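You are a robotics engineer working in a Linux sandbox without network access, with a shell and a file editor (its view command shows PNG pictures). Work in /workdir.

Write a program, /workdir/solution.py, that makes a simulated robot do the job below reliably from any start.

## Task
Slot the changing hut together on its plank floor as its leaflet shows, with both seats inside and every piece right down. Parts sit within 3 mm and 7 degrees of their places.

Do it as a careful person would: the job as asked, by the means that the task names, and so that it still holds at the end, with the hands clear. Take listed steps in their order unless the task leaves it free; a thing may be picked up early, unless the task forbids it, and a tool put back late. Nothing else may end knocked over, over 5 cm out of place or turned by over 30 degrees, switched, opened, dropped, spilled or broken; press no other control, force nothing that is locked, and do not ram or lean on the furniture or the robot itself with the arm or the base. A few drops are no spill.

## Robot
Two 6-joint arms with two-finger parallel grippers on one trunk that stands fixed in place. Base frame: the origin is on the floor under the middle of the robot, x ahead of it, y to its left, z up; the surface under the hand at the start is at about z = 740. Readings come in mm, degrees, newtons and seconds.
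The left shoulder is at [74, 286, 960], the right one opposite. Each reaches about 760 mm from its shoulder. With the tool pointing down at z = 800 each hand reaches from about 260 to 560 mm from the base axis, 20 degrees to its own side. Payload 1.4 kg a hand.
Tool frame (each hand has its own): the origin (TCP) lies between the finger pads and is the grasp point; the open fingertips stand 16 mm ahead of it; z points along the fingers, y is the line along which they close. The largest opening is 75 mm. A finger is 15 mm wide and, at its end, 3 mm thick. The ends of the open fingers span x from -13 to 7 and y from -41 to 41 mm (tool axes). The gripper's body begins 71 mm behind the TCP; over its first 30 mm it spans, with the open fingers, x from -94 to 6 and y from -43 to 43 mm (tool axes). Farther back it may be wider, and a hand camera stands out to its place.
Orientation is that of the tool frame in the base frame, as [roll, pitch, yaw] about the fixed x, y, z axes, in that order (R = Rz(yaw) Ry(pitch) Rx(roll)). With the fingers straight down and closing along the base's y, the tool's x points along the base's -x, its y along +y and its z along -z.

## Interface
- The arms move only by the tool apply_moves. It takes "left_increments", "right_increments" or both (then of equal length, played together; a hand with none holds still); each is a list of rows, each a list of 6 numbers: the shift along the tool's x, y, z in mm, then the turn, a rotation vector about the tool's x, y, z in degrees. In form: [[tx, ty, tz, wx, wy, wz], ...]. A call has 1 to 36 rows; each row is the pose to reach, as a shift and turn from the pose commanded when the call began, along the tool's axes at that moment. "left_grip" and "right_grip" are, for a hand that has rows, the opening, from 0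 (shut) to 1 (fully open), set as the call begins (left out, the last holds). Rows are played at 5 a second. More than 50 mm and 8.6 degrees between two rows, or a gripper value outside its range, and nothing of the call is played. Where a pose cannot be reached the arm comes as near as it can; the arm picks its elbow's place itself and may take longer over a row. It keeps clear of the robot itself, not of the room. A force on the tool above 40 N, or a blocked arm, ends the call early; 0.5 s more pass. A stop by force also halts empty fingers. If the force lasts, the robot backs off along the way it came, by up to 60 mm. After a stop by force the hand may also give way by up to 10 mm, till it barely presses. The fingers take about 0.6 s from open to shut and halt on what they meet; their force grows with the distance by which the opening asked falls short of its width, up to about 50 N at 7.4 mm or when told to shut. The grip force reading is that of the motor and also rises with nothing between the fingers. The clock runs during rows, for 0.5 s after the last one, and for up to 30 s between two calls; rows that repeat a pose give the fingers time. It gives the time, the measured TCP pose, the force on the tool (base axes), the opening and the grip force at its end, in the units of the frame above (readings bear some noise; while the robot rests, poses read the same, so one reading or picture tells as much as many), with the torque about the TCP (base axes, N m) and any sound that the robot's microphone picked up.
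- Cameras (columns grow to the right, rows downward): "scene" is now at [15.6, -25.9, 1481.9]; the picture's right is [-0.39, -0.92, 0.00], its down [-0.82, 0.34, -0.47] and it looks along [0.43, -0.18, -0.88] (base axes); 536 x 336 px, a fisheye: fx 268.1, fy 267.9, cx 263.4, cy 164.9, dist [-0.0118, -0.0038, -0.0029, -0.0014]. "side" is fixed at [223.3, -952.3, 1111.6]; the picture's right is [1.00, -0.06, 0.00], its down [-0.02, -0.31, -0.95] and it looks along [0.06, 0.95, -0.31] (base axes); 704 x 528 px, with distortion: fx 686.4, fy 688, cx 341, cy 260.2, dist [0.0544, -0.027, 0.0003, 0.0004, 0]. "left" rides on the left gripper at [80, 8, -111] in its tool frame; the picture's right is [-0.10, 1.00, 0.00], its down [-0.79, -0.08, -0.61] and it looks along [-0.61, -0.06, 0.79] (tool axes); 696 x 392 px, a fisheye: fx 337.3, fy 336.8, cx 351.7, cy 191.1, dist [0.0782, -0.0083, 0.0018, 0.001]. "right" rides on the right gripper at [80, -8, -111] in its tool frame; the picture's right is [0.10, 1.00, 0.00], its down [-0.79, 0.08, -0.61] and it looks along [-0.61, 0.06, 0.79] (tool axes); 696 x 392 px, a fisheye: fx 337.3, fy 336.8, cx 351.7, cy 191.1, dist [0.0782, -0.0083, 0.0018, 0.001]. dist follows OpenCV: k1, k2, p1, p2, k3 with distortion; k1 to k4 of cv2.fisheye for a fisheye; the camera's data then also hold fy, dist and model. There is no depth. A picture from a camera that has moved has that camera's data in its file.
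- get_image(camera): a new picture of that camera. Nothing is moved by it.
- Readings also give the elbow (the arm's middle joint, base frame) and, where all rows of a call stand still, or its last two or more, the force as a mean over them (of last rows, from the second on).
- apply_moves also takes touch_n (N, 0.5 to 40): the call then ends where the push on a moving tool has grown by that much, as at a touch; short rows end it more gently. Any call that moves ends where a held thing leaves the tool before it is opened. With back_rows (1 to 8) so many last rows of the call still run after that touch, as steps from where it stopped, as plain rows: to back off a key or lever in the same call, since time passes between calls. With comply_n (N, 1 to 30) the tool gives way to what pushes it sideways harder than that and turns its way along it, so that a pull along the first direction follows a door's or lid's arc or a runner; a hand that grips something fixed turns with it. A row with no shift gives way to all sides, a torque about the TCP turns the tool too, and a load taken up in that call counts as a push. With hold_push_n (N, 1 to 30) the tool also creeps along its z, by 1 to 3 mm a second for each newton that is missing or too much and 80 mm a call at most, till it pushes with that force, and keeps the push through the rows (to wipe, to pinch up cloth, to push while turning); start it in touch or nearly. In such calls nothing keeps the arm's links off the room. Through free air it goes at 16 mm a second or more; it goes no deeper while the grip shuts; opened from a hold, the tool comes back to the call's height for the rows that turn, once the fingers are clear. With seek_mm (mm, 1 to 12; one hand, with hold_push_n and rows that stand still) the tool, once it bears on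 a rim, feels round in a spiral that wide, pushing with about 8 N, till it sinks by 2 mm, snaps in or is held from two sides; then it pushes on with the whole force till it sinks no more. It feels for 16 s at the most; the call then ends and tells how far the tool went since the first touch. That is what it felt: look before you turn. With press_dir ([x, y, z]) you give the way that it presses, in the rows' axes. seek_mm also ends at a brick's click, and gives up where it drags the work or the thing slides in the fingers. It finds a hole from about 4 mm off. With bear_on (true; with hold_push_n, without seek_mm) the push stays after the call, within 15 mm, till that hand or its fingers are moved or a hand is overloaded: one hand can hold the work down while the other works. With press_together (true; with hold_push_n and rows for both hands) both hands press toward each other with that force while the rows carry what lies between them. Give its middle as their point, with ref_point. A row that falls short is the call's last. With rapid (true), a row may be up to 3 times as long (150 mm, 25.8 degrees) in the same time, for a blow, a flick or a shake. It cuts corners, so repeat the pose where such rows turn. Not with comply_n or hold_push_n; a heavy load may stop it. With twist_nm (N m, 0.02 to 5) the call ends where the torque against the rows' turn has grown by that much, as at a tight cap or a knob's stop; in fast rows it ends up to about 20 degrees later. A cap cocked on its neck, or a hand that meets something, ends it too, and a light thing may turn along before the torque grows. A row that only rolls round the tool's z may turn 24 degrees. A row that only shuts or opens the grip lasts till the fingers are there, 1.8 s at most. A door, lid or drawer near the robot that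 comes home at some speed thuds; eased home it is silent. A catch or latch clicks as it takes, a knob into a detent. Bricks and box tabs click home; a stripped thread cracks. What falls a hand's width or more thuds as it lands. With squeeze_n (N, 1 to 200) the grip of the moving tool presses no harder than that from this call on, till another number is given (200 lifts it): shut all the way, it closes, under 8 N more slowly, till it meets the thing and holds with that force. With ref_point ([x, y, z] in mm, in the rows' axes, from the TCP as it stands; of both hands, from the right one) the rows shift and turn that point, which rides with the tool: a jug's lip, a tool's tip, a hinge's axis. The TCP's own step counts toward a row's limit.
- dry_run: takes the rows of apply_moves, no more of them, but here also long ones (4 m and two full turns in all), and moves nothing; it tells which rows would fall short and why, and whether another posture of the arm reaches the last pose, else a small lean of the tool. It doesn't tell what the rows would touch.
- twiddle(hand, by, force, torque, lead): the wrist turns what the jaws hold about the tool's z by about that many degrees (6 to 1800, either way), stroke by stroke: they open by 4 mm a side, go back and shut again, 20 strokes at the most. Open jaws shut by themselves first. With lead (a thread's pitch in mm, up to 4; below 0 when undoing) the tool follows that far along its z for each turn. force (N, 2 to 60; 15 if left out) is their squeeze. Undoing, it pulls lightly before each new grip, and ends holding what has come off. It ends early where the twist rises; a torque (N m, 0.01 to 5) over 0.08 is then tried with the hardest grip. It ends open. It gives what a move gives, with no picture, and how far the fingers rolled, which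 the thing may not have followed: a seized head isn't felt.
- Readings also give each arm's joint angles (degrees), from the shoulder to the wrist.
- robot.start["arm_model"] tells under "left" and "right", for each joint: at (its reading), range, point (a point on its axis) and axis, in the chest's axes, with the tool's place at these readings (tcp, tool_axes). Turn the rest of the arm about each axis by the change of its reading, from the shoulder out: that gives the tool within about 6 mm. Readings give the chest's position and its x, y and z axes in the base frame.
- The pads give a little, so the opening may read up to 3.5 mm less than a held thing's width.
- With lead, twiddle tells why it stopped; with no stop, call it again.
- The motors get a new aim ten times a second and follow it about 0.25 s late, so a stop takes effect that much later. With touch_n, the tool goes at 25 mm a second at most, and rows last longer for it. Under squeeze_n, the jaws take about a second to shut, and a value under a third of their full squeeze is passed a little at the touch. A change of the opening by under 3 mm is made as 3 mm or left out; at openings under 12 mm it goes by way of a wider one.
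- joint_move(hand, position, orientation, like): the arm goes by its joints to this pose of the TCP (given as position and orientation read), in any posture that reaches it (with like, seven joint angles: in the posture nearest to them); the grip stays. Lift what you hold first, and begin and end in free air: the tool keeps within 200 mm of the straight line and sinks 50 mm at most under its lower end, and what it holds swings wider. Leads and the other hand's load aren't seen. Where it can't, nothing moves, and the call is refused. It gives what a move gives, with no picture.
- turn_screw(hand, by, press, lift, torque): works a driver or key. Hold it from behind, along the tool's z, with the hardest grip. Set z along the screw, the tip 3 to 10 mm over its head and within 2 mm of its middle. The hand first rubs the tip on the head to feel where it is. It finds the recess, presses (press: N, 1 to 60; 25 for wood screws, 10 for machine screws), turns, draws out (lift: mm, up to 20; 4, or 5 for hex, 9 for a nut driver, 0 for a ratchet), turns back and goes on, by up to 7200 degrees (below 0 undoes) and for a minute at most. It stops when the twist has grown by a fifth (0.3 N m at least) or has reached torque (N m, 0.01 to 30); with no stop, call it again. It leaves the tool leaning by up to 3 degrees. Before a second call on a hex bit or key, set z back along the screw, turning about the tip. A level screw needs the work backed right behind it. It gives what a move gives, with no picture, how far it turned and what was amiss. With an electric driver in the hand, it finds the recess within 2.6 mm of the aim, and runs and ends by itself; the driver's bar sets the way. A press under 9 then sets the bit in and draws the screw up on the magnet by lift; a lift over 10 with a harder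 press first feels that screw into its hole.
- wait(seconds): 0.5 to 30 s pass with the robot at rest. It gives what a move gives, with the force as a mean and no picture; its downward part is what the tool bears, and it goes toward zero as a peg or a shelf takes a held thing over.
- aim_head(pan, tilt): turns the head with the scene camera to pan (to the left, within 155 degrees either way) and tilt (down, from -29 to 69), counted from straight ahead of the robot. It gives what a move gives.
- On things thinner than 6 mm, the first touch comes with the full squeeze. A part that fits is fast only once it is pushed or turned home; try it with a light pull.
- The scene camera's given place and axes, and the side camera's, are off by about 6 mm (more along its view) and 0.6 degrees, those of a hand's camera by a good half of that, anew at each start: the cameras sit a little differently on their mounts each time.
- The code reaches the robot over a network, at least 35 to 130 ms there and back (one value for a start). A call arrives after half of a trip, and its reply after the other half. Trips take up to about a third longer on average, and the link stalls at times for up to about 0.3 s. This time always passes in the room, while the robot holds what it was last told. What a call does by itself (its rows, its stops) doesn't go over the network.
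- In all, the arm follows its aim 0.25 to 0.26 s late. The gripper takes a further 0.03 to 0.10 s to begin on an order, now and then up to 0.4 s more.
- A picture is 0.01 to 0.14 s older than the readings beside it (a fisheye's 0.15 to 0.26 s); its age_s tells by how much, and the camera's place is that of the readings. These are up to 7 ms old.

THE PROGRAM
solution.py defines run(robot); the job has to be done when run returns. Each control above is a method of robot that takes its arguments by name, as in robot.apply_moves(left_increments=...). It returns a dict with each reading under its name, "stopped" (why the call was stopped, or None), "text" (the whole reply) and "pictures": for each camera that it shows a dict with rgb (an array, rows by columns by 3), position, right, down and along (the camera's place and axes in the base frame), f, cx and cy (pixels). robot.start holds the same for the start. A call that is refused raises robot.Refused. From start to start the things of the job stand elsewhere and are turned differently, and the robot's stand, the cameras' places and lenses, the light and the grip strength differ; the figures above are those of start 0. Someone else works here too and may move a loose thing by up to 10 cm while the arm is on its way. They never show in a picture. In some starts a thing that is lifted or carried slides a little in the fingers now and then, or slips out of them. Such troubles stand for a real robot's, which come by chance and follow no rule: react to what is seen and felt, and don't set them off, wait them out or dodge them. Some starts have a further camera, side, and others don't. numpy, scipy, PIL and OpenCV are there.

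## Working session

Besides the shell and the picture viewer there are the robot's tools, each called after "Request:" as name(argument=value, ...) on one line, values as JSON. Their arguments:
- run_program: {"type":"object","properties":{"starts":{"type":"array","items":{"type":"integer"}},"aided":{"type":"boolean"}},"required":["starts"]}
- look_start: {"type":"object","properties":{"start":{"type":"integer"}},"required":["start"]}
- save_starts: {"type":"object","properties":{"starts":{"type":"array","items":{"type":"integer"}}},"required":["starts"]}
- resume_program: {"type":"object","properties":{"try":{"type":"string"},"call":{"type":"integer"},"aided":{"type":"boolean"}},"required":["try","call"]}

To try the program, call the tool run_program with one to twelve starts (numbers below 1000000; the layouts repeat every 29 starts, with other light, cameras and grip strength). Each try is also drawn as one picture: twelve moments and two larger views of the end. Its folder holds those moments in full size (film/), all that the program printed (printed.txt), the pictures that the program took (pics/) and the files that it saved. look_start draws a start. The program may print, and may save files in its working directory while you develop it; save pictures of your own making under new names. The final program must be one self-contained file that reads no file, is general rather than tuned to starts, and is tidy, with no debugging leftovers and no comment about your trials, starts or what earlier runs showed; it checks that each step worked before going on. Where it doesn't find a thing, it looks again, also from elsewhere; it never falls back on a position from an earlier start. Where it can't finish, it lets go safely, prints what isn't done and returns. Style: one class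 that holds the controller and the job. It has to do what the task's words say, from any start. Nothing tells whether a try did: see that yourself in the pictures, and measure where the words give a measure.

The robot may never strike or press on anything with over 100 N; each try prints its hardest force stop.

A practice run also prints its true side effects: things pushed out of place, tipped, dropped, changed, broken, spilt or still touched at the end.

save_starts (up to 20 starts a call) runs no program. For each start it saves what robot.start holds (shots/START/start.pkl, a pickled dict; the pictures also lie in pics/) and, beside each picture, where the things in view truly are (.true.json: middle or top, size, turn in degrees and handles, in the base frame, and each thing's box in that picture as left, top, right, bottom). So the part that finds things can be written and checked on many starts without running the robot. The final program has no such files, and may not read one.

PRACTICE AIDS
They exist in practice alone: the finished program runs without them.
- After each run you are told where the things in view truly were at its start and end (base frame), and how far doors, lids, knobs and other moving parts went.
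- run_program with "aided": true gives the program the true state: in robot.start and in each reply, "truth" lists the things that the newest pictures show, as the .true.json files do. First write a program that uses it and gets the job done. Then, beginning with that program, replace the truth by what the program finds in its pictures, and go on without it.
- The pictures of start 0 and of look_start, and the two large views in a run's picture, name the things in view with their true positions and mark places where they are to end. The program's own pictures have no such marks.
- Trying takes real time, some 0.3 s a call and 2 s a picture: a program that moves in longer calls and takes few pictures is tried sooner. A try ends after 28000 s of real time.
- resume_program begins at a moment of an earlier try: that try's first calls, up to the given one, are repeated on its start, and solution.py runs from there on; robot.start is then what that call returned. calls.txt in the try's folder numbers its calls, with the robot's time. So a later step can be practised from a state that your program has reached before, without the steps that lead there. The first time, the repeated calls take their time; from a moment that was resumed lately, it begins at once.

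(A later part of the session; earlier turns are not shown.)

```bash
cd /workdir; cat dev/src/15_arms* dev/src/17_plan*
```

```text
    # ---------------------------------------------------------------- arms

    def arm_of(self, name):
        """An arm's geometry, and what is known so far of how its true place differs from its readings."""
        start = self.robot.start
        model = start["arm_model"][name]
        chest, tool = frame(start["chest position"]), frame(model["tcp"])
        chest[:3, :3], tool[:3, :3] = (Rotation.from_matrix(np.transpose(axes)).as_matrix()
                                       for axes in (start["chest axes"], model["tool_axes"]))
        axes, limits = np.array(model["axis"])[JOINTS], np.array(model["range"])[JOINTS]
        doubts = [2] * 6 + [0, .3, .4, 1.5, 1.5, 0] + [.5] * 6 + [7] * 3 + [.5] * 3 + [1.5] * 3 + [.4] * 3
        arm = Record(name=name, chest=chest, flange=tool, axes=axes / norm(axes, axis=1, keepdims=True),
                     points=np.array(model["point"])[JOINTS], rest=np.array(model["at"])[JOINTS],
                     low=limits[:, 0] + (3, 3, 25, 2, 3, 3), high=limits[:, 1] - (3, 3, 3, 2, 3, 3),
                     errors=np.zeros(len(doubts)), doubt=np.diag(np.square(doubts)), rest_error=np.zeros(6),
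                     seen=NEUTRAL, part=None, hold=None)
        self.read(arm, start)
        arm.aim = arm.angles
        arm.mount = inv(self.posture(arm, arm.angles).read) @ self.base @ self.view_of(name, start["pictures"][name]).reading
        return arm

    def posture(self, arm, angles):
        """Where the motors put the tool at these angles (read), and where it then truly is (tool)."""
        pose, axes, points = self.base @ arm.chest, np.empty((6, 3)), np.empty((6, 3))
        for i, turn in enumerate(angles - arm.rest):
            axes[i], points[i] = pose[:3, :3] @ arm.axes[i], apply(pose, arm.points[i])
            joint = frame(turn=arm.axes[i] * turn)
            joint[:3, 3] = arm.points[i] - joint[:3, :3] @ arm.points[i]
            pose = pose @ joint
        read = pose @ arm.flange
        rates = twists(axes, points, read[:3, 3])
        masses = np.array([points[2], points[3], apply(read, (-35, 0, -100))])
        levers = cross(axes[:, None], masses - points[:, None])[..., 2]
        loads = (levers * (np.arange(6)[:, None] < (2, 3, 6))).sum(1) / 100
        shifts, own = np.eye(6), np.zeros((6, 6))
        shifts[:, 3:] = twists(np.eye(3), 0, read[:3, 3])
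        own[:3, :3] = own[3:, 3:] = read[:3, :3]
        terms = np.hstack([rates, rates * loads, rates * (angles - NEUTRAL) / 100, shifts, own])
        nearness = np.exp(-((angles - arm.seen) ** 2).sum() / 40 ** 2)
        return Record(read=read, tool=displaced(read, terms @ arm.errors + nearness * arm.rest_error),
                      axes=axes, points=points, rates=rates, terms=terms, friction=FRICTION + DRAG * np.abs(loads))

    def spread(self, arm):
        """How far the tool may be from where it is thought to be, as a covariance."""
        terms = self.posture(arm, arm.angles).terms
        return terms @ arm.doubt @ terms.T + np.diag(np.square([.9] * 3 + [.3] * 3))

    def learn(self, arm, tool, improve):
        """Takes note of the tool's true pose; with improve, also of the joints' offsets and sag that it tells of."""
        posture = self.posture(arm, arm.angles)
        error = difference(posture.read, tool)
        if improve:
            gain = arm.doubt @ posture.terms.T @ inv(self.spread(arm))
            arm.errors = arm.errors + gain @ (error - posture.terms @ arm.errors)
            arm.doubt = arm.doubt - gain @ posture.terms @ arm.doubt
        arm.rest_error, arm.seen = error - posture.terms @ arm.errors, arm.angles
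        self.update(arm)

    def update(self, arm):
        arm.tool = self.posture(arm, arm.angles).tool
        if arm.part:
            arm.part.pose = arm.tool @ arm.hold

    def read(self, arm, reply):
        """Takes an arm's readings. The tool's pose is read more finely than the joints, so it refines them."""
        pose = frame(reply[arm.name + "_position"])
        pose[:3, :3] = Rotation.from_euler("xyz", reply[arm.name + "_orientation"], degrees=True).as_matrix()
        angles = np.array(reply[arm.name + "_joint angles"])[JOINTS]
        posture = self.posture(arm, angles)
        miss = posture.rates.T @ difference(posture.read, self.base @ pose)
        arm.angles = angles + np.linalg.solve(posture.rates.T @ posture.rates + np.eye(6), miss)
        arm.gap = reply[arm.name + "_finger_gap"]
        self.update(arm)

    def solve(self, arm, goal, angles=NEUTRAL, hold=SAME):
        """Joint angles that bring the tool, or what it holds, to the goal, and the miss. At a limit the turn gives way."""
        weights = np.array([1, 1, 1, .3, .3, .3])
        for turn in range(30):
            posture = self.posture(arm, angles)
            pose = posture.tool @ hold
            miss, rates = difference(pose, goal), twists(posture.axes, posture.points, pose[:3, 3]) * weights[:, None]
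            for _ in range(4):
                step = np.linalg.solve(rates.T @ rates + 1e-3 * np.eye(6), rates.T @ (miss * weights))
                blocked = (angles <= arm.low) & (step < 0) | (angles >= arm.high) & (step > 0)
                if not blocked.any():
                    break
                rates[:, blocked] = 0
            size = np.abs(step).max()
            angles = np.clip(angles + step * 20 / max(size, 20), arm.low, arm.high)
            if size < .02 or turn > 8 and size < .01 * norm(miss):
                break
        return angles, miss

    # -------------------------------------------------------------- moving

    def play(self, arm, path, **options):
        """Commands one set of joint angles after the other, with rows between them where a step is too long."""
        path = [arm.aim] + list(path)
        path = [angles for a, b, step in zip(path, path[1:], np.diff(self.lengths(arm, path)))
                for angles in np.linspace(a, b, int(step / 41) + 2)[1:]]
        for first in range(0, len(path), 36):
            command = inv(self.posture(arm, arm.aim).read)
            rows = [six(command @ self.posture(arm, angles).read).tolist() for angles in path[first:first + 36]]
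            try:
                reply = self.robot.apply_moves(**{arm.name + "_increments": rows}, **options)
            except self.robot.Refused as refusal:
                raise Trouble(f"the {arm.name} arm refused a move ({refusal})") from None
            arm.aim = path[first + len(rows) - 1]
            for each in self.arms:
                self.read(each, reply)
            if reply["stopped"] or "out of reach" in reply["text"]:
                self.anchor(arm)
                raise Trouble(f"the {arm.name} arm stopped short ({reply['stopped'] or 'out of reach'})")

    def anchor(self, arm):
        """Sends an arm to where it has stopped, so that its command is known again."""
        arm.aim = arm.angles
        pose, like = inv(self.base) @ self.posture(arm, arm.aim).read, np.zeros(7)
        like[JOINTS] = arm.aim
        with suppress(self.robot.Refused):
            self.robot.joint_move(hand=arm.name, position=pose[:3, 3].tolist(), like=like.tolist(),
                                  orientation=Rotation.from_matrix(pose[:3, :3]).as_euler("xyz", degrees=True).tolist())

    def relax(self, arm):
        """Commands an arm to where it is, so that it stops pressing."""
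        self.play(arm, [arm.angles])

    def lengths(self, arm, path):
        """The way along a path, in mm, with a degree counted as 5 mm."""
        poses = [self.posture(arm, angles).read for angles in path]
        steps = np.array([difference(a, b) for a, b in zip(poses, poses[1:])]).reshape(-1, 2, 3)
        return np.r_[0, np.cumsum((norm(steps, axis=2) * (1, 5)).max(1) + 1e-6)]

    def follow(self, arm, path, pace):
        """Goes along a path by about pace mm a row, leading each joint by what its friction holds it back."""
        lengths = self.lengths(arm, path)
        if lengths[-1] < 1:
            return
        speeds = np.ones(int(lengths[-1] / pace) + 3)
        speeds[[0, -1]], speeds[[1, -2]] = .3, .7
        rows = between(path, lengths, np.r_[0, np.cumsum(speeds)] * lengths[-1] / speeds.sum())
        rows = [row + .9 * self.posture(arm, row).friction * np.clip(step / .03, -1, 1)
                for row, step in zip(rows[1:], np.diff(rows, axis=0))]
        self.play(arm, rows + [rows[-1], path[-1]])

    def shake(self, arm, path, swings):
        """Goes along a short path, swinging the joints to and fro so that friction does not hold them off it."""
        posture, count = self.posture(arm, path[-1]), 4 * swings
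        axes, ticks = posture.axes, np.arange(count + 8)
        signs = np.sign([1, 1, -axes[1] @ axes[2], -axes[1] @ axes[3], 1, -axes[0] @ axes[5] + 1e-9])
        sizes = np.interp(ticks, (0, count, count + 8), (1.4, 1.15, .7)) * np.resize([-1, -1, 1, 1], len(ticks))
        rows = between(path, np.linspace(0, count, len(path)), ticks) + sizes[:, None] * signs * posture.friction
        self.play(arm, list(rows) + [path[-1]])

    def line(self, arm, angles, goal, hold=SAME):
        """Joint angles along the straight line from a posture to a goal."""
        start = self.posture(arm, angles).tool @ hold
        step, path = difference(start, goal), [angles]
        for share in np.linspace(0, 1, int(norm(step[:3]) / 15) + 2)[1:]:
            path.append(self.solve(arm, displaced(start, share * step), path[-1], hold)[0])
        return path

    def glide(self, arm, goal, hold=SAME):
        """Brings the tool, or what it holds, straight and slowly to the goal."""
        self.follow(arm, self.line(arm, arm.aim, goal, hold), 8)

    def reach(self, arm, goal):
        """Glides the tool to the goal, and shakes it till it rests close to it."""
        self.glide(arm, goal)
        angles = arm.aim
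        for allowed in 1.5, 2, 2.5, 3, 3.5:
            miss = six(inv(self.posture(arm, angles).tool) @ arm.tool)[:3]
            if norm(miss) < allowed:
                break
            if miss[2] < -12:
                self.glide(arm, withdrawn(goal))
                raise Trouble("something is in the fingers' way")
            self.shake(arm, [arm.aim, arm.aim + .3 * (angles - arm.angles) * (allowed > 1.5)], 2)

    def travel(self, arm, angles):
        """Takes an arm to a posture by a clear way, after the other arm has made room."""
        for mover, goal in [(self.other(arm), PARKED)] * (angles is not PARKED) + [(arm, angles)]:
            if np.abs(mover.aim - goal).max() > .5:
                path = self.route(mover, goal)
                if path is None:
                    raise Trouble(f"the {mover.name} arm has no clear way")
                self.follow(mover, path, 28)

    def fingers(self, arm, gap, **options):
        self.play(arm, [arm.aim] * 3, **{arm.name + "_grip": min(gap / 75, 1)}, **options)

    def other(self, arm):
        return self.arms[arm is self.arms[0]]

    # ------------------------------------------------------------ planning

    def hand(self, tool, gap):
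        """The bodies of a gripper."""
        fingers = [body(mesh, tool @ frame((0, side * gap / 2, 0)), masks=True) for side, mesh in self.finger.items()]
        return fingers + [body(mesh, tool, masks=True) for mesh in self.palm]

    def bulk(self, arm, angles, gap):
        """An arm as convex solids, with the room that the other arm has to leave it."""
        posture = self.posture(arm, angles)
        joints = np.vstack([posture.points[0] - (0, 0, 60), posture.points[1:5]])
        cube = np.array(list(product((-1, 1), repeat=3)))
        ball = np.vstack([cube / np.sqrt(3), np.eye(3), -np.eye(3)])
        return ([b.shape.planes @ inv(b.pose) - (0, 0, 0, 28) for b in self.hand(posture.tool, gap)]
                + [hull(joints[i:i + 2, None] + 75 * ball) for i in range(4)])

    def obstacles(self, without=None):
        """The table with all that stands on it, room for the leaflet and the other toys, and the robot's body.

        The table and the board are taken a little smaller, as the fingertips may brush them.
        """
        leaflet = hull([(x, y, z) for y in (-900, 900) for x, z in ((140, -22), (340, 245), (340, -22))])
        fixed = [block(*extent[:6]) + (0, 0, 0, 2) for extent in GROUND] + [leaflet, block(-400, 400, -900, -475, -22, 90)]
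        return (fixed + [block(*extent) @ inv(self.base) for extent in TRUNK]
                + [p.shape.planes @ inv(p.pose) for p in self.parts if p is not without and p.pose is not None])

    @staticmethod
    def distance(points, solids):
        """For each point, about how far it is from the nearest solid."""
        planes = np.vstack(solids).astype("f4")
        heights = planes[:, :3] @ points.T.astype("f4") + planes[:, 3:]
        ends = np.cumsum([len(s) for s in solids])
        return np.min([heights[end - len(s):end].max(0) for s, end in zip(solids, ends)], 0)

    def clearance(self, arm, angles, gap, solids, load=False):
        """The room around an arm, and with load around its piece. Wrist and camera are to keep more than the fingers."""
        posture = self.posture(arm, angles)
        hand = np.vstack([points + (0, side * gap / 2, 0) for side, points in self.finger_skin.items()] + [self.palm_skin])
        links = np.vstack([np.linspace(*posture.points[i:i + 2], 8) for i in (2, 3)])
        points = [apply(posture.tool, hand), links]
        margins = [np.clip(-hand[:, 2] / 15, 0, 8), np.full(len(links), 45)]
        if load and arm.part:
            points.append(apply(posture.tool @ arm.hold, arm.part.skin))
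            margins.append(np.zeros(len(points[-1])))
        room = (self.distance(np.vstack(points), solids) - np.concatenate(margins)).min()
        commanded = apply(posture.read, hand)
        upper_arm = np.vstack([posture.points[0], np.linspace(*posture.points[1:3], 14)])
        own = min(self.distance(apply(inv(self.base), commanded), [self.beam.shape.planes]).min() - 6,
                  cdist(commanded, upper_arm).min() - 52)
        return room if own > 0 else min(room, own)

    def route(self, arm, angles, others=()):
        """A low way up, across and down that keeps clear of everything and of these other solids, or None."""
        other = self.other(arm)
        solids = self.obstacles(arm.part) + self.bulk(other, other.angles, other.gap) + list(others)
        rooms = [self.clearance(arm, end, arm.gap, solids, True) for end in (arm.aim, angles)]
        front = apply(self.base, (BEAM[1], 0, 0))[0]
        best, least = None, -12
        for height in 85, 110, 140, 170, 200, 240, 280, 50, -50:
            legs = []
            for end in arm.aim, angles:
                pose = self.posture(arm, end).tool
                rise = max(height - pose[2, 3], 0)
                forward = np.clip(front + 130 - pose[0, 3], 0, max(rise - 20, 0))
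                legs.append(self.line(arm, end, frame((forward, 0, rise)) @ pose) if rise else [end])
            count = int(np.abs(legs[0][-1] - legs[1][-1]).max() / 2.5) + 2
            path = legs[0][:-1] + list(np.linspace(legs[0][-1], legs[1][-1], count)) + legs[1][-2::-1]
            ways = self.lengths(arm, path)
            needs = np.minimum(np.minimum(rooms[0] + .2 * ways, rooms[1] + .2 * (ways[-1] - ways)) - 2, 20)
            spare = 0
            for i in np.random.default_rng(0).permutation(len(path)):
                room = self.clearance(arm, path[i], arm.gap, solids, True)
                spare = min(spare, room - needs[i] if room >= min(needs[i], 4) else -np.inf)
                if spare <= least:
                    break
            if spare > least:
                best, least = path, spare
            if least > -1:
                break
        return best

    def opening(self, arm, part, grip, angles):
        """How far to open the fingers round a piece: half way to where they would touch something else."""
        solids = self.obstacles(part)
        touch = next((spare for spare in range(24, 72, 4) if self.clearance(arm, angles, grip.width + spare, solids) < 0), 72)
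        return grip.width + touch / 2

    @staticmethod
    def hover(part, goal):
        """Where a piece is held, clear of everything, to be looked at before it is put down."""
        return frame((-part.away, 0, part.guides[0][0] + 17)) @ goal

    @staticmethod
    def lifted(part, tool):
        """The tool after a piece is lifted: a loose one along the fingers, any other straight out of its slot."""
        return tool @ frame((0, 0, -LIFT)) if part.loose else raised(tool, LIFT)

    def stations(self, arm, tool, above):
        """Gives the joint angles and the miss for the tool at a grip, above it, and drawn back from it."""
        angles = NEUTRAL
        for pose in tool, above, withdrawn(tool):
            angles, miss = self.solve(arm, pose, angles)
            yield angles, miss

    def rate(self, arm, tool, above, width, give, care, solids):
        """The cost of the postures at one end of a move: how tilted and stretched they are, and how tight the room."""
        cost, postures = 0, []
        for (angles, miss), tilt, weight in zip(self.stations(arm, tool, above), (give, give + 5, 20), (1, .3, 0)):
            reached = norm(miss[:3]) < 1 and norm(miss[3:]) < tilt
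            room = self.clearance(arm, angles, width + 12, solids) if reached else 0
            if room < .5:
                return np.inf, None
            cost += 8 * norm(miss[3:]) / tilt + weight * (care * (max(75 - angles[2], 0) / 18) ** 2 + 8 / (room + 1))
            postures.append(angles)
        return cost, postures

    def taking(self, arm, part, source, grip, solids):
        """The move's first half. Close to the beam the hand may lean away from it; a loose piece follows the pads."""
        cramped = part.loose and (inv(self.base) @ source)[0, 3] < BEAM[1] + 90
        for lean in (0, 10, 20)[:3 if cramped else 1]:
            approach = grip.pose @ frame(turn=(np.copysign(lean, (source @ grip.pose)[0, 1]), 0, 0))
            tool = source @ approach
            cost, postures = self.rate(arm, tool, self.lifted(part, tool), grip.width, 16 - lean / 2, .4, solids)
            if postures:
                return Record(arm=arm, part=part, grip=grip, source=source, approach=approach, postures=postures,
                              cost=grip.cost + cost + lean / 3)
        return None

    def best_move(self, part, source, goals, enough):
        """The best hand and grip to take a piece to one of these goals, or one whose cost is low enough; else None."""
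        solids = self.obstacles(part)
        best, least = None, np.inf
        for grip, arm in product(sorted(part.grips, key=lambda grip: grip.cost), self.arms):
            if least < max(enough, grip.cost + 1):
                break
            downward = [goal for goal in goals if max((source @ grip.pose)[2, 2], (goal @ grip.pose)[2, 2]) < -.3]
            move = downward and self.taking(arm, part, source, grip, solids)
            for goal in downward:
                if move and least > max(enough, move.cost + 1):
                    cost = move.cost + self.rate(arm, goal @ grip.pose, self.hover(part, goal) @ grip.pose, grip.width,
                                                 part.give, 1, solids)[0]
                    if cost < least:
                        best, least, move.goal = move, cost, goal
        return best

    def plan(self, part):
        """A piece's next move: to its place in the hut or, failing that, to a free stop from which it can go on."""
        move = self.best_move(part, part.pose, part.goals, 0)
        if move:
            return move
        solids, onward = self.obstacles(part), part.goals
        for kind in part.stops:
            free = [stop for stop in kind if norm(difference(part.pose, stop)) > 15
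                    and self.distance(apply(raised(stop, 22), part.skin), solids).min() > 3]
            untried = free
            for _ in range(4):
                move = self.best_move(part, part.pose, untried, 12)
                if not move:
                    break
                if self.best_move(part, move.goal, onward, 99):
                    return move
                untried = [stop for stop in untried if stop is not move.goal]
            onward = onward + free
        raise Trouble("no hand can take it to its place")

    def viewpoints(self, arm, point, solids, yaws, pitches, distances, sides=(0,)):
        """Clear postures in which a hand's camera sees the point just below the open fingers, or to a side of them."""
        for yaw, pitch, side in product(yaws, pitches, sides):
            turn = hand_pose((0, 0, 0), yaw, pitch)
            for distance in distances:
                sight = arm.mount[:3, 3] + distance * np.array([-.41, side, .91]) / np.hypot(1, side)
                angles, miss = self.solve(arm, frame(point - apply(turn, sight)) @ turn)
                if norm(miss) < 5 and self.clearance(arm, angles, 75, solids) > 25:
                    yield angles
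                    break

    def lookouts(self, arm, point, yaws, pitches):
        """Viewpoints that keep the hand above anything that may lie on the table unseen."""
        solids = self.obstacles() + [block(-300, 200, -500, 500, -20, 60)]
        return self.viewpoints(arm, point, solids, yaws, pitches, (290, 340, 400))

    def way_to_watch(self, move):
        """The free hand's way to where its camera best sees what the working hand's own camera can't, or None."""
        arm, watcher, part, grip = move.arm, self.other(move.arm), move.part, inv(move.arm.hold)
        busy = [solid for angles, _ in self.stations(arm, move.goal @ grip, self.hover(part, move.goal) @ grip)
                for solid in self.bulk(arm, angles, 45)]
        busy += [part.shape.planes @ inv(pose) for pose in (move.goal, self.hover(part, move.goal))]
        pose = raised(move.goal, part.guides[-1][0] + 10)
        tool = pose @ grip
        things = [(part.shape, pose)] + [(b.shape, b.pose) for b in self.hand(tool, move.grip.width) + [self.beam] + [
            p for p in self.parts if p is not part and p.pose is not None and norm(p.pose[:2, 3]) < 150]]
        point = apply(pose, (0, 0, part.skin[:, 2].mean() / 2))

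        def worth(angles):
            seat = self.posture(watcher, angles).tool
            camera = seat @ watcher.mount
            own = [(b.shape, b.pose) for b in self.hand(seat, 75)]
            seen = (self.render(self.lenses[watcher.name], camera, things + own)[2] == 0).sum()
            sight = (point - camera[:3, 3]) / norm(point - camera[:3, 3])
            return np.sqrt(seen) * (.3 + abs(sight @ tool[:3, 1]))

        inward = -np.sign(self.posture(watcher, NEUTRAL).points[0, 1] - self.base[1, 3])
        postures = self.viewpoints(watcher, point, self.obstacles(part) + busy, inward * np.arange(-20, 131, 25),
                                   (10, 25, 40), (210, 260, 320, 380), (-.45, 0, .45))
        postures = sorted(postures, key=worth, reverse=True)[2 * len(part.troubles):]
        paths = (self.route(watcher, angles, busy) for angles in postures[:12])
        return next((path for path in paths if path), None)
```

```bash
cd /workdir; cat dev/src/20_vision* dev/src/25_seeing* dev/src/90*
```

```text
    # ------------------------------------------------------------ pictures

    def lens_of(self, camera, picture):
        """A camera's optics, with four rays for each pixel."""
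        if camera not in self.lenses:
            height, width = picture["rgb"].shape[:2]
            lens = Record(poly=np.r_[np.asarray(picture["dist"])[3::-1], 1], size=(width, height),
                          focal=np.array([picture["f"], picture["fy"]]), centre=np.array([picture["cx"], picture["cy"]]))
            row, column = np.mgrid[:2 * height, :2 * width]
            pixels = np.stack([column / 2 - .25 + (row % 2 - .5) / 4, row / 2 - .25 - (column % 2 - .5) / 4], -1)
            rays = unproject(lens, pixels).astype("f4")
            lens.ray_x, lens.ray_y = rays[..., 0].copy(), rays[..., 1].copy()
            self.lenses[camera] = lens
        return self.lenses[camera]

    @staticmethod
    def tones(rgb, blur):
        """Brightness and two colour contrasts on a log scale, which light and shade shift but don't stretch."""
        logs = np.log(cv2.GaussianBlur(rgb.astype("f4"), (0, 0), blur) + 25)
        return logs @ np.array([[.33, 1, .5], [.33, -1, .5], [.33, 0, -1]], "f4")

    @staticmethod
    def slopes(tones):
        return np.stack([cv2.Sobel(tones, -1, 1, 0) / 8, cv2.Sobel(tones, -1, 0, 1) / 8], -1)

    def view_of(self, camera, picture):
        reading = np.eye(4)
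        axes = np.array([picture["right"], picture["down"], picture["along"]]).T
        reading[:3, :3], reading[:3, 3] = Rotation.from_matrix(axes).as_matrix(), picture["position"]
        return Record(camera=camera, lens=self.lens_of(camera, picture), rgb=picture["rgb"], reading=reading,
                      tones=self.tones(picture["rgb"], .6), pose=None)

    @staticmethod
    def render(lens, camera_pose, things):
        """Draws (shape, pose) pairs. Gives the picture and, for each ray, 1 / depth and the thing it meets."""
        nearness = np.zeros(lens.ray_x.shape, "f4")
        label = np.zeros(lens.ray_x.shape, "i2")
        colours, owners = [TABLE], [-1]
        to_camera = inv(camera_pose)
        for index, (mesh, pose) in enumerate(things):
            seen = to_camera @ pose
            rims, normals = apply(seen, mesh.rims), mesh.normals @ seen[:3, :3].T
            offsets = (normals * rims[mesh.starts[:-1]]).sum(1)
            pixels = 2 * project(lens, rims)
            low, high = (f.reduceat(pixels, mesh.starts[:-1]) for f in (np.minimum, np.maximum))
            margin = 3 + (high - low).max(1, keepdims=True) ** 2 / 8000
            low, high = (np.clip(v, 0, 2 * np.array(lens.size)).astype(int) for v in (low - margin, high + margin))
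            ahead = np.maximum.reduceat(rims[:, 2], mesh.starts[:-1]) > 5
            upness = mesh.normals @ pose[2, :3]
            shaded = mesh.colours * np.interp(upness, (-1, 0, 1), (.4, .55, 1))[:, None]
            for i in np.flatnonzero((offsets < -1e-3) & ahead & (high > low).all(1)):
                window = np.s_[low[i, 1]:high[i, 1], low[i, 0]:high[i, 0]]
                x, y = lens.ray_x[window], lens.ray_y[window]
                corners = rims[mesh.starts[i]:mesh.starts[i + 1]:4].tolist()
                a, b, c = (normals[i] / offsets[i]).tolist()
                near = a * x + b * y + c
                hit = near > (0 if mesh.opening[i] else nearness[window])
                for (px, py, pz), (qx, qy, qz) in zip(corners, corners[1:] + corners[:1]):
                    hit &= (py * qz - pz * qy) * x + (pz * qx - px * qz) * y <= py * qx - px * qy
                np.copyto(nearness[window], 0 if mesh.opening[i] else near, where=hit)
                np.copyto(label[window], len(colours), where=hit)
                colours.append(shaded[i])
                owners.append(index)
        image = cv2.resize(np.array(colours).astype("u1")[label], lens.size, interpolation=cv2.INTER_AREA)
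        return image, nearness, np.array(owners, "i1")[label]

    @staticmethod
    def profiles(tones, pixels, normals, reach):
        """The change of the tones across edges, from -reach to reach pixels."""
        steps = np.arange(-reach - .5, reach + 1)[None, :, None] * normals[:, None] + pixels[:, None]
        along = normals[:, None, ::-1] * (1, -1)
        lines = sum(cv2.remap(tones, (steps + shift * along).astype("f4"), None, cv2.INTER_LINEAR,
                              borderMode=cv2.BORDER_REPLICATE) for shift in (-1, 0, 1))
        return np.diff(lines, axis=1) / 3

    def edges(self, view, bodies):
        """Points on the drawn edges of the bodies that have a weight, each with the profile it should show."""
        image, nearness, owner = self.render(view.lens, view.pose, [(b.shape, b.pose) for b in bodies])
        tones = self.tones(image, 1.0)
        slopes = self.slopes(tones)
        xx, xy, yy = (cv2.GaussianBlur((slopes[..., i] * slopes[..., j]).sum(2), (0, 0), 1.0)
                      for i, j in ((0, 0), (0, 1), (1, 1)))
        strength = np.sqrt((slopes ** 2).sum((2, 3)))
        straight = np.hypot(xx - yy, 2 * xy) > .6 * (xx + yy)
        height, width = strength.shape
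        cells = (strength * straight)[:height // 4 * 4, :width // 4 * 4].reshape(height // 4, 4, -1, 4)
        cells = cells.swapaxes(1, 2).reshape(height // 4, -1, 16)
        row, column = np.nonzero(cells.max(2) > .02)
        best = cells[row, column].argmax(1)
        row, column = 4 * row + best // 4, 4 * column + best % 4
        keep = (row > 4) & (row < height - 5) & (column > 4) & (column < width - 5)
        row, column = row[keep], column[keep]
        angle = np.arctan2(2 * xy[row, column], (xx - yy)[row, column]) / 2
        normals = np.stack([np.cos(angle), np.sin(angle)], 1)
        dx, dy = np.rint(normals).astype(int).T
        keep = strength[row, column] >= np.maximum(strength[row + dy, column + dx], strength[row - dy, column - dx])
        rows, columns = (np.stack([2 * v[:, None] + offset.ravel() for v, offset in
                                   zip((row, column), np.mgrid[-2:4, -2:4])]))
        near, owners = nearness[rows, columns], owner[rows, columns]
        body = owners[np.arange(len(row)), near.argmax(1)]
        weights = np.array([b.weight for b in bodies] + [0])
        masks = np.array([b.masks for b in bodies] + [False])
        masked = cv2.dilate(masks[owner[::2, ::2]].astype("u1"), np.ones((11, 11)))[row, column]
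        keep &= (weights[body] > 0) & ((masked == 0) | masks[body])
        own = (owners == body[:, None]) & (near > .97 * near.max(1, keepdims=True))
        depth = own.sum(1) / ((near * own).sum(1) + 1e-9)
        pixels, normals, body = np.stack([column, row], 1)[keep].astype(float), normals[keep], body[keep]
        found = Record(body=body, pixels=pixels, normals=normals, weight=weights[body], image=image,
                       points=apply(view.pose, unproject(view.lens, pixels) * depth[keep, None]), expected=None)
        if len(body):
            found.expected = self.profiles(tones, pixels, normals, 3)
            found.slope = np.einsum("nij,nj->ni", slopes[row, column][keep], normals)
        return found

    def matches(self, view, pixels, normals, expected, reach):
        """For each edge and each shift across it: how well its profile fits there, and the exact shift."""
        windows = np.lib.stride_tricks.sliding_window_view(self.profiles(view.tones, pixels, normals, reach + 4), 7, 1)
        expected = expected * np.hanning(11)[2:-2, None]
        size = norm(expected, axis=(1, 2))[:, None] + 1e-9
        overlap = np.einsum("nsck,nkc->ns", windows, expected) / size
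        likeness = overlap / np.sqrt(np.einsum("nsck,nsck->ns", windows, windows) + (.35 * size) ** 2 + .02 ** 2)
        before, peak, after = overlap[:, :-2], overlap[:, 1:-1], overlap[:, 2:]
        quality = np.where((peak >= before) & (peak > after), np.clip(likeness[:, 1:-1], 0, 1) ** 3, 0)
        fraction = np.clip((after - before) / (2 * np.maximum(2 * peak - before - after, 1e-6)), -.5, .5)
        return quality, np.arange(-reach, reach + 1) + fraction

    @staticmethod
    def align(quality, places, rates, weight, state):
        """The change of the unknowns that lays the edges on their matches, heeding ever nearer matches only."""
        change = np.zeros(len(state))
        for width in np.geomspace(.35 * quality.shape[1], .8, 10):
            belief = quality * np.exp(-.5 * ((places - (rates @ change)[:, None]) / width) ** 2)
            total = belief.sum(1)
            trust = weight * total / (total + .08) * belief.max(1) ** .3 / max(width, 1) ** 2
            information = rates.T @ (rates * trust[:, None]) + np.eye(len(state))
            change = np.linalg.solve(information, rates.T @ (trust * (belief * places).sum(1) / (total + 1e-9)) - state)
        misses = places - (rates @ change)[:, None]
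        return change, information, (quality * np.exp(-.5 * (misses / 1.2) ** 2)).max(1)

    @staticmethod
    def motion(view, found, bodies, unknowns):
        """How the edge points move in the picture with each unknown, in pixels for each of its sigmas."""
        to_camera = inv(view.pose)
        seen = apply(to_camera, found.points)
        flow = np.stack([project(view.lens, seen + step) - project(view.lens, seen - step)
                         for step in np.eye(3) / 2], -1) @ to_camera[:3, :3]
        columns = []
        for unknown in unknowns:
            moves = [any(b is m for m in unknown.moves) for b in bodies]
            sign = np.array(moves, float)[found.body] - any(view is m for m in unknown.moves)
            arm = found.points - unknown.pose[:3, 3]
            axes = unknown.pose[:3, :3].T
            shifts = np.concatenate([np.tile(axes, (len(arm), 1, 1)), np.radians(np.cross(axes, arm[:, None]))], 1)
            columns.append(sign[:, None, None] * (flow @ shifts.swapaxes(1, 2)) @ unknown.spread)
        return np.concatenate(columns, 2)

    def search(self, view, found, motion, state):
        """Tries a grid of larger steps along the least certain directions, refines the best ones, and picks one."""
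        odds = found.weight * np.minimum(norm(found.slope, axis=1), .1) ** 2
        chosen = np.random.default_rng(0).choice(len(odds), min(len(odds), 400), False, odds / odds.sum())
        motion, pixels, normals = motion[chosen], found.pixels[chosen], found.normals[chosen]
        _, gains, directions = np.linalg.svd(motion.reshape(-1, motion.shape[2]) / np.sqrt(len(motion)), False)
        gains, directions = gains[:4], directions[:4]
        cell = 2.
        while np.prod(2 * np.floor(3 * gains / cell) + 1) > 9000:
            cell *= 1.1
        counts = np.floor(3 * gains / cell).astype(int)
        grid = np.stack(np.meshgrid(*[np.arange(-n, n + 1) * cell / (g + 1e-9) for n, g in zip(counts, gains)],
                                    indexing="ij"), -1).reshape(-1, len(gains))
        grid = grid[norm(grid, axis=1) <= 3.3]
        steps = grid @ directions
        slopes = self.slopes(self.tones(view.rgb, .9))
        slopes /= np.sqrt((slopes ** 2).sum((2, 3), keepdims=True) + .03 ** 2)
        field = cv2.GaussianBlur(slopes.reshape(*slopes.shape[:2], 6), (0, 0), cell / 3)
        wanted = (found.slope[chosen, :, None] * normals[:, None]).reshape(-1, 6).astype("f4")
        wanted /= np.sqrt((wanted ** 2).sum(1, keepdims=True) + .03 ** 2)
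        spots = np.rint(pixels + np.einsum("nij,hj->hni", motion, steps, optimize=True)).astype(int)
        spots = np.clip(spots, 0, np.array(view.lens.size) - 1)
        scores = np.einsum("hnc,nc->h", field[spots[..., 1], spots[..., 0]], wanted)
        scores *= 1 - .02 * ((steps + state) ** 2).sum(1)
        rates, weight = np.einsum("ni,nij->nj", normals, motion), found.weight[chosen]
        results = []
        while len(results) < 14 and scores.max() > -np.inf:
            best = scores.argmax()
            scores[norm((grid - grid[best]) * gains, axis=1) < 1.5 * cell] = -np.inf
            step = steps[best]
            for reach in (int(cell) + 3, 3):
                matched = self.matches(view, pixels + motion @ step, normals, found.expected[chosen], reach)
                change, _, support = self.align(*matched, rates, weight, state + step)
                step = step + change
            results.append((support.mean() * (1 - .01 * ((step + state) ** 2).sum()), step))
        return max(results, key=lambda result: result[0])[1]

    def fit(self, views, unknowns, wide=False, passes=(6, 3)):
        """Moves cameras and bodies, within the unknowns' spreads, till the drawing lies on the pictures.

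        views are (view, bodies) pairs. Each body is left with the share of its edges that were found (score),
        each unknown with what it has moved (step) and the spread that remains (left).
        """
        ends = np.cumsum([u.spread.shape[1] for u in unknowns])
        state = np.zeros(ends[-1])
        information = np.eye(len(state))

        def advance(change):
            state[:] += change
            for unknown, part in zip(unknowns, np.split(change, ends[:-1])):
                shift = nudged(unknown.pose, unknown.spread @ part) @ inv(unknown.pose)
                for thing in [unknown] + unknown.moves:
                    thing.pose = shift @ thing.pose

        for view, bodies in views[:wide]:
            found = self.edges(view, bodies)
            if len(found.body) > 5:
                advance(self.search(view, found, self.motion(view, found, bodies, unknowns), state))
        for reach in passes:
            sets = [(view, bodies, self.edges(view, bodies)) for view, bodies in views]
            for view, bodies, found in sets:
                view.drawing = found.image
                for body in bodies:
                    body.score, body.count = 0, 0
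            sets = [s for s in sets if len(s[2].body)]
            if not sets:
                break
            rates = np.vstack([np.einsum("ni,nij->nj", f.normals, self.motion(v, f, b, unknowns)) for v, b, f in sets])
            matched = [self.matches(v, f.pixels, f.normals, f.expected, reach) for v, _, f in sets]
            weight = np.concatenate([f.weight for _, _, f in sets])
            change, information, support = self.align(*map(np.vstack, zip(*matched)), rates, weight, state)
            advance(change)
            good = support > .08
            names = np.concatenate([np.array([id(b) for b in bodies])[f.body] for _, bodies, f in sets])
            for body in (b for _, bodies, _ in sets for b in bodies):
                body.count = int((names == id(body)).sum())
                body.score = good[names == id(body)].sum() / max(body.count, 1)
            self.last_fit = Record(sets=sets, good=good, matched=matched, moved=rates @ change)
        covariance = inv(information)
        for unknown, part in zip(unknowns, np.split(np.arange(len(state)), ends[:-1])):
            unknown.step = unknown.spread @ state[part]
            unknown.left = unknown.spread @ np.linalg.cholesky(covariance[np.ix_(part, part)])

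    @staticmethod
    def unknown(pose, spread, *moves):
        """A shift and turn along the axes of pose, of these cameras and bodies, with its sigmas."""
        spread = np.asarray(spread, float)
        return Record(pose=pose, spread=np.diag(spread) if spread.ndim == 1 else spread, moves=list(moves))

    # -------------------------------------------------------------- seeing

    def picture(self, camera):
        return self.view_of(camera, self.robot.get_image(camera=camera)["pictures"][camera])

    def find_board(self):
        """Finds the work board in the head's picture. The robot's own beam shows how the camera truly sits."""
        for pan, tilt, yaws in (0, 69, [0]), (-15, 62, [0, -8, 8]), (15, 62, [0, -16, 16]):
            self.robot.aim_head(pan=pan, tilt=tilt)
            view = self.picture("scene")
            results = []
            for yaw, x, y in product(yaws, (360, 440, 520), (-120, -30, 60)):
                view.pose = view.reading
                board, floor = (body(thing.shape, flat(x, y, 762, yaw), 1) for thing in (self.board, self.floor))
                beam = body(self.beam.shape, SAME, 0, True)
                scene = [(view, [board, floor, beam])]
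                self.fit(scene, [self.unknown(board.pose, (20, 20, 2, .2, .2, 1.5), board, floor)], True, (5, 3))
                beam.weight = .5
                self.fit(scene, [self.unknown(board.pose, (15, 15, 1, .1, .1, 1), board, floor),
                                 self.unknown(view.pose, (5, 5, 7, .5, .5, .5), view)], False, (8, 4, 3))
                results.append((self.share([board, floor]), board.pose))
            score, pose = max(results, key=lambda result: result[0])
            if score > .45:
                self.base = self.beam.pose = inv(pose)
                return
        raise Trouble("the work board is not to be seen")

    @staticmethod
    def share(bodies):
        """The share of these bodies' edges that the last fit has found."""
        return sum(b.score * b.count for b in bodies) / max(sum(b.count for b in bodies), 1)

    def find_camera(self, arm):
        """Finds how a hand's camera sits, from the open fingers in its picture."""
        view = self.picture(arm.name)
        view.pose = arm.mount
        hand = self.hand(SAME, arm.gap)
        for finger in hand[:2]:
            finger.weight = 1
        self.fit([(view, hand)], [self.unknown(SAME, (3, 3, 3, .05, .05, .05), view)], True, (6, 3))
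        if min(finger.score for finger in hand[:2]) < .55:
            return False
        arm.mount = view.pose
        return True

    def look(self, arms, part=None, spread=None, improve=True):
        """Takes a picture with each of these hands, and finds where the hands and, within spread, the piece truly are.

        Gives the views. A piece that is not recognised keeps its pose and no longer counts as seen.
        """
        views = [self.picture(arm.name) for arm in arms]
        hands = {arm.name: self.hand(arm.tool, arm.gap) for arm in self.arms}
        parts = [p for p in self.parts if p.pose is not None]
        bodies = [self.board, self.beam] + parts + [b for hand in hands.values() for b in hand]
        floor = self.floor.pose

        def weigh(scenery, chosen):
            self.board.weight = scenery
            for p in parts:
                p.masks = p is part or not p.seen or self.holder(p) is not None
                p.weight = chosen * (p is part) if p.masks else scenery * (.01 if p.loose else p.trust)

        places = []
        for arm, view in zip(arms, views):
            weigh(1, 0)
            places.append(self.find_hand(arm, view, bodies, hands[arm.name]))
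            for p in parts:
                if places[-1].found and (p.loose or p is self.floor) and p.count > 50 and p.score < .3:
                    p.seen = False
        if part:
            self.find_piece(part, spread, [(view, bodies) for view in views], dict(zip((a.name for a in arms), places)), weigh)
        for arm, view, place in zip(arms, views, places):
            view.found = place.found
            if part and part.seen and arm.part is part:
                arm.hold = inv(place.pose) @ part.pose
            if place.found or part and part.seen:
                self.learn(arm, place.pose, improve and place.found)
            self.update(arm)
        self.carry_along(floor, part)
        return views

    def find_hand(self, arm, view, bodies, hand):
        """Moves a hand, with its camera and its piece, till the scene lies on its picture. The floor may have slid."""
        view.pose = arm.tool @ arm.mount
        moves = [view] + hand + [arm.part] * bool(arm.part)
        things, firm = moves + [self.floor], [b for b in bodies if b.weight >= 1]
        before = [thing.pose for thing in things]
        own = np.kron(np.eye(2), arm.tool[:3, :3])
        spread = np.linalg.cholesky(own.T @ self.spread(arm) @ own)
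        best = Record(pose=arm.tool, left=spread, moves=moves, found=False, worth=.55, poses=before, scores=[])
        for scale, slide in (1, .3), (2.5, .3), (1.5, 4):
            place = self.unknown(arm.tool, scale * spread, *moves)
            floor = self.unknown(self.floor.pose, (slide, slide, 0, 0, 0, slide / 4), self.floor)
            self.fit([(view, bodies)], [place, floor], True, (6, 3) if norm(spread[:3]) < 5 else (8, 4, 3))
            vars(place).update(found=True, worth=self.share(firm) - .02 * (scale + slide - 1.3),
                               poses=[thing.pose for thing in things])
            if place.worth > best.worth and sum(b.count for b in firm) > 60:
                best = place
            for thing, pose in zip(things, before):
                thing.pose = pose
            if best is place and all(b.score > .6 for b in firm if b.count > 40):
                break
        for thing, pose in zip(things, best.poses):
            thing.pose = pose
        return best

    def find_piece(self, part, spread, scenes, places, weigh):
        """Moves a piece till it lies on the pictures: at first alone, then together with the hands."""
        before, holder = part.pose, self.holder(part)
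        for scenery in 0, 1:
            weigh(scenery, 1)
            shift = self.unknown(places[holder.name].pose if holder else part.pose, spread, part)
            hands = [self.unknown(p.pose, p.left * (1 + 3 * scenery * p.found), *p.moves) for p in places.values()]
            self.fit(scenes, [shift] + hands, not scenery, (4, 3) if scenery else (7,))
            for place, moved in zip(places.values(), hands):
                place.pose = moved.pose
        part.seen = bool(part.score > .5 and part.count > 12)
        if not part.seen:
            part.pose = before

    def on_floor(self, pose):
        return (np.abs(inv(self.floor.pose) @ pose)[:2, 3] < (95, 110)).all()

    def carry_along(self, before, fitted):
        """Moves what is on the plank floor as the floor has moved, and the places on a piece as that piece has."""
        after, self.floor.pose = self.floor.pose, before
        shift = after @ inv(before)
        for part in self.steps:
            if part is not fitted and not part.loose and not self.holder(part) and self.on_floor(part.pose):
                part.pose = shift @ part.pose
            for place in filter(self.on_floor, part.goals + sum(part.stops, [])):
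                place[:] = shift @ place
                if part.host and not part.host.loose:
                    place[:3, 3] = apply(part.host.pose, (0, 0, 48.5))
        self.floor.pose = after

    def patches(self, view, colour):
        """The pixels whose hue is nearer to this colour than to any other of the scene."""
        palette = np.array([colour] + [c for c in PALETTE if c != colour], float)
        shades = self.tones((palette[:, None, None] * np.array([1, .7, .45])[:, None, None]).reshape(-1, 1, 3), .01)
        grey = np.abs(view.drawing - np.array(GREY)).max(2) < 3
        cast = np.median(view.tones[grey], 0) - self.tones(np.array([[GREY]]), 1)[0, 0] if grey.sum() > 500 else 0
        hues = (view.tones - cast)[..., 1:]
        nearest = np.argmin([((hues - shade) ** 2).sum(2) for shade in shades[:, 0, 1:]], 0)
        return cv2.morphologyEx((nearest < 3).astype("u1"), cv2.MORPH_OPEN, np.ones((2, 2)))

    def ground(self, x, y):
        tops = [top for x0, x1, y0, y1, _, top, _ in GROUND if x0 < x < x1 and y0 < y < y1]
        return 0 if self.on_floor(flat(x, y, 0)) else max(tops)

    def spot(self, part, arm, view):
        """Looks for a loose piece among the patches of its colour, trying each way that it may lie."""
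        mask = self.patches(view, part.colour)
        others = [self.board, self.beam] + [p for p in self.parts if p.seen]
        others = [body(b.shape, b.pose) for b in others] + self.hand(arm.tool, arm.gap)
        twins = [(p.shape, p.pose) for p in self.parts if p.colour == part.colour and p.seen]
        known = cv2.dilate((self.render(view.lens, view.pose, twins)[2][::2, ::2] >= 0).astype("u1"), np.ones((15, 15)))
        count, labels, stats, _ = cv2.connectedComponentsWithStats(cv2.dilate(mask * (1 - known), np.ones((7, 7))))
        painted_on = part.shape.rims[np.repeat((part.shape.colours == part.colour).all(1), np.diff(part.shape.starts))]
        best, most = None, .3
        for label in 1 + np.argsort(-stats[1:, cv2.CC_STAT_AREA])[:8]:
            patch = (labels == label) & (mask > 0)
            if patch.sum() < 60:
                continue
            rays = unproject(view.lens, np.argwhere(patch)[:, ::-1]) @ view.pose[:3, :3].T
            for lie in part.lies:
                level = apply(lie, painted_on).mean(0)
                points = view.pose[:3, 3] + rays * (level[2] - 18 - view.pose[2, 3]) / rays[:, 2:]
                x, y, _ = points.mean(0)
                if not (-300 < x < 200 and -480 < y < 480):
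                    continue
                long = np.linalg.eigh(np.cov(points[:, :2].T))[1][:, 1]
                pose = flat(x, y, self.ground(x, y), np.degrees(np.arctan2(long[1], long[0]))) @ frame(-level * (1, 1, 0))
                guess = body(part.shape, pose @ lie, 1)
                size = np.ptp(part.skin[:, 0])
                for spread in (size / 7, size / 7, 2, .1, .1, 6), (2, 2, 2, .5, .5, 2):
                    self.fit([(view, others + [guess])], [self.unknown(guess.pose @ inv(lie), spread, guess)], True, (5, 3))
                drawn = self.patches(Record(tones=self.tones(view.drawing, .6), drawing=view.drawing), part.colour)
                drawn = (drawn > known) & (cv2.dilate(patch.astype("u1"), np.ones((41, 41))) > 0)
                worth = guess.score * (guess.count > 20) * (drawn & patch).sum() / (drawn | patch).sum()
                if worth > most:
                    best, most = guess.pose, worth
        if best is not None:
            part.pose, part.seen, part.loose = best, True, True

    def find(self, part):
        """Looks for a piece where it was last, then from one lookout after the other, and notes what else turns up."""
        left, right = self.arms
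        spots = [(right, -110, -200), (right, -150, -360), (right, -140, -60), (right, -20, -330), (left, -120, 120),
                 (right, 40, -120), (left, 0, 260), (right, -170, -250), (right, -100, -420)]
        spots = [(arm, np.array([x, y, -16])) for arm, x, y in spots] * bool(part.lies)
        if part.pose is not None:
            middle = apply(part.pose, part.skin.mean(0))
            spots = [(arm, middle) for arm in (self.arms if middle[1] > 0 else (right, left))] + spots
        spread = (30, 30, .1, .1, .1, 6) if part is self.floor else (3, 3, 2, 2, 2, 3)
        for yaws, (arm, point) in product(([0, 30, -30], [70, -70, 50, -50]), spots):
            angles = None if arm.part else next(self.lookouts(arm, point, yaws, (-10, 5, 20, 35)), None)
            if angles is None:
                continue
            self.fingers(arm, 75)
            self.travel(arm, angles)
            view, = self.look([arm], None if part.pose is None else part, spread)
            for missing in self.steps:
                if view.found and missing.lies and not missing.seen and not self.holder(missing):
                    self.spot(missing, arm, view)
            if part.seen:
                return
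        raise Trouble(f"the {part.name} is not to be seen")

def run(robot):
    HutBuilder(robot).build()
```

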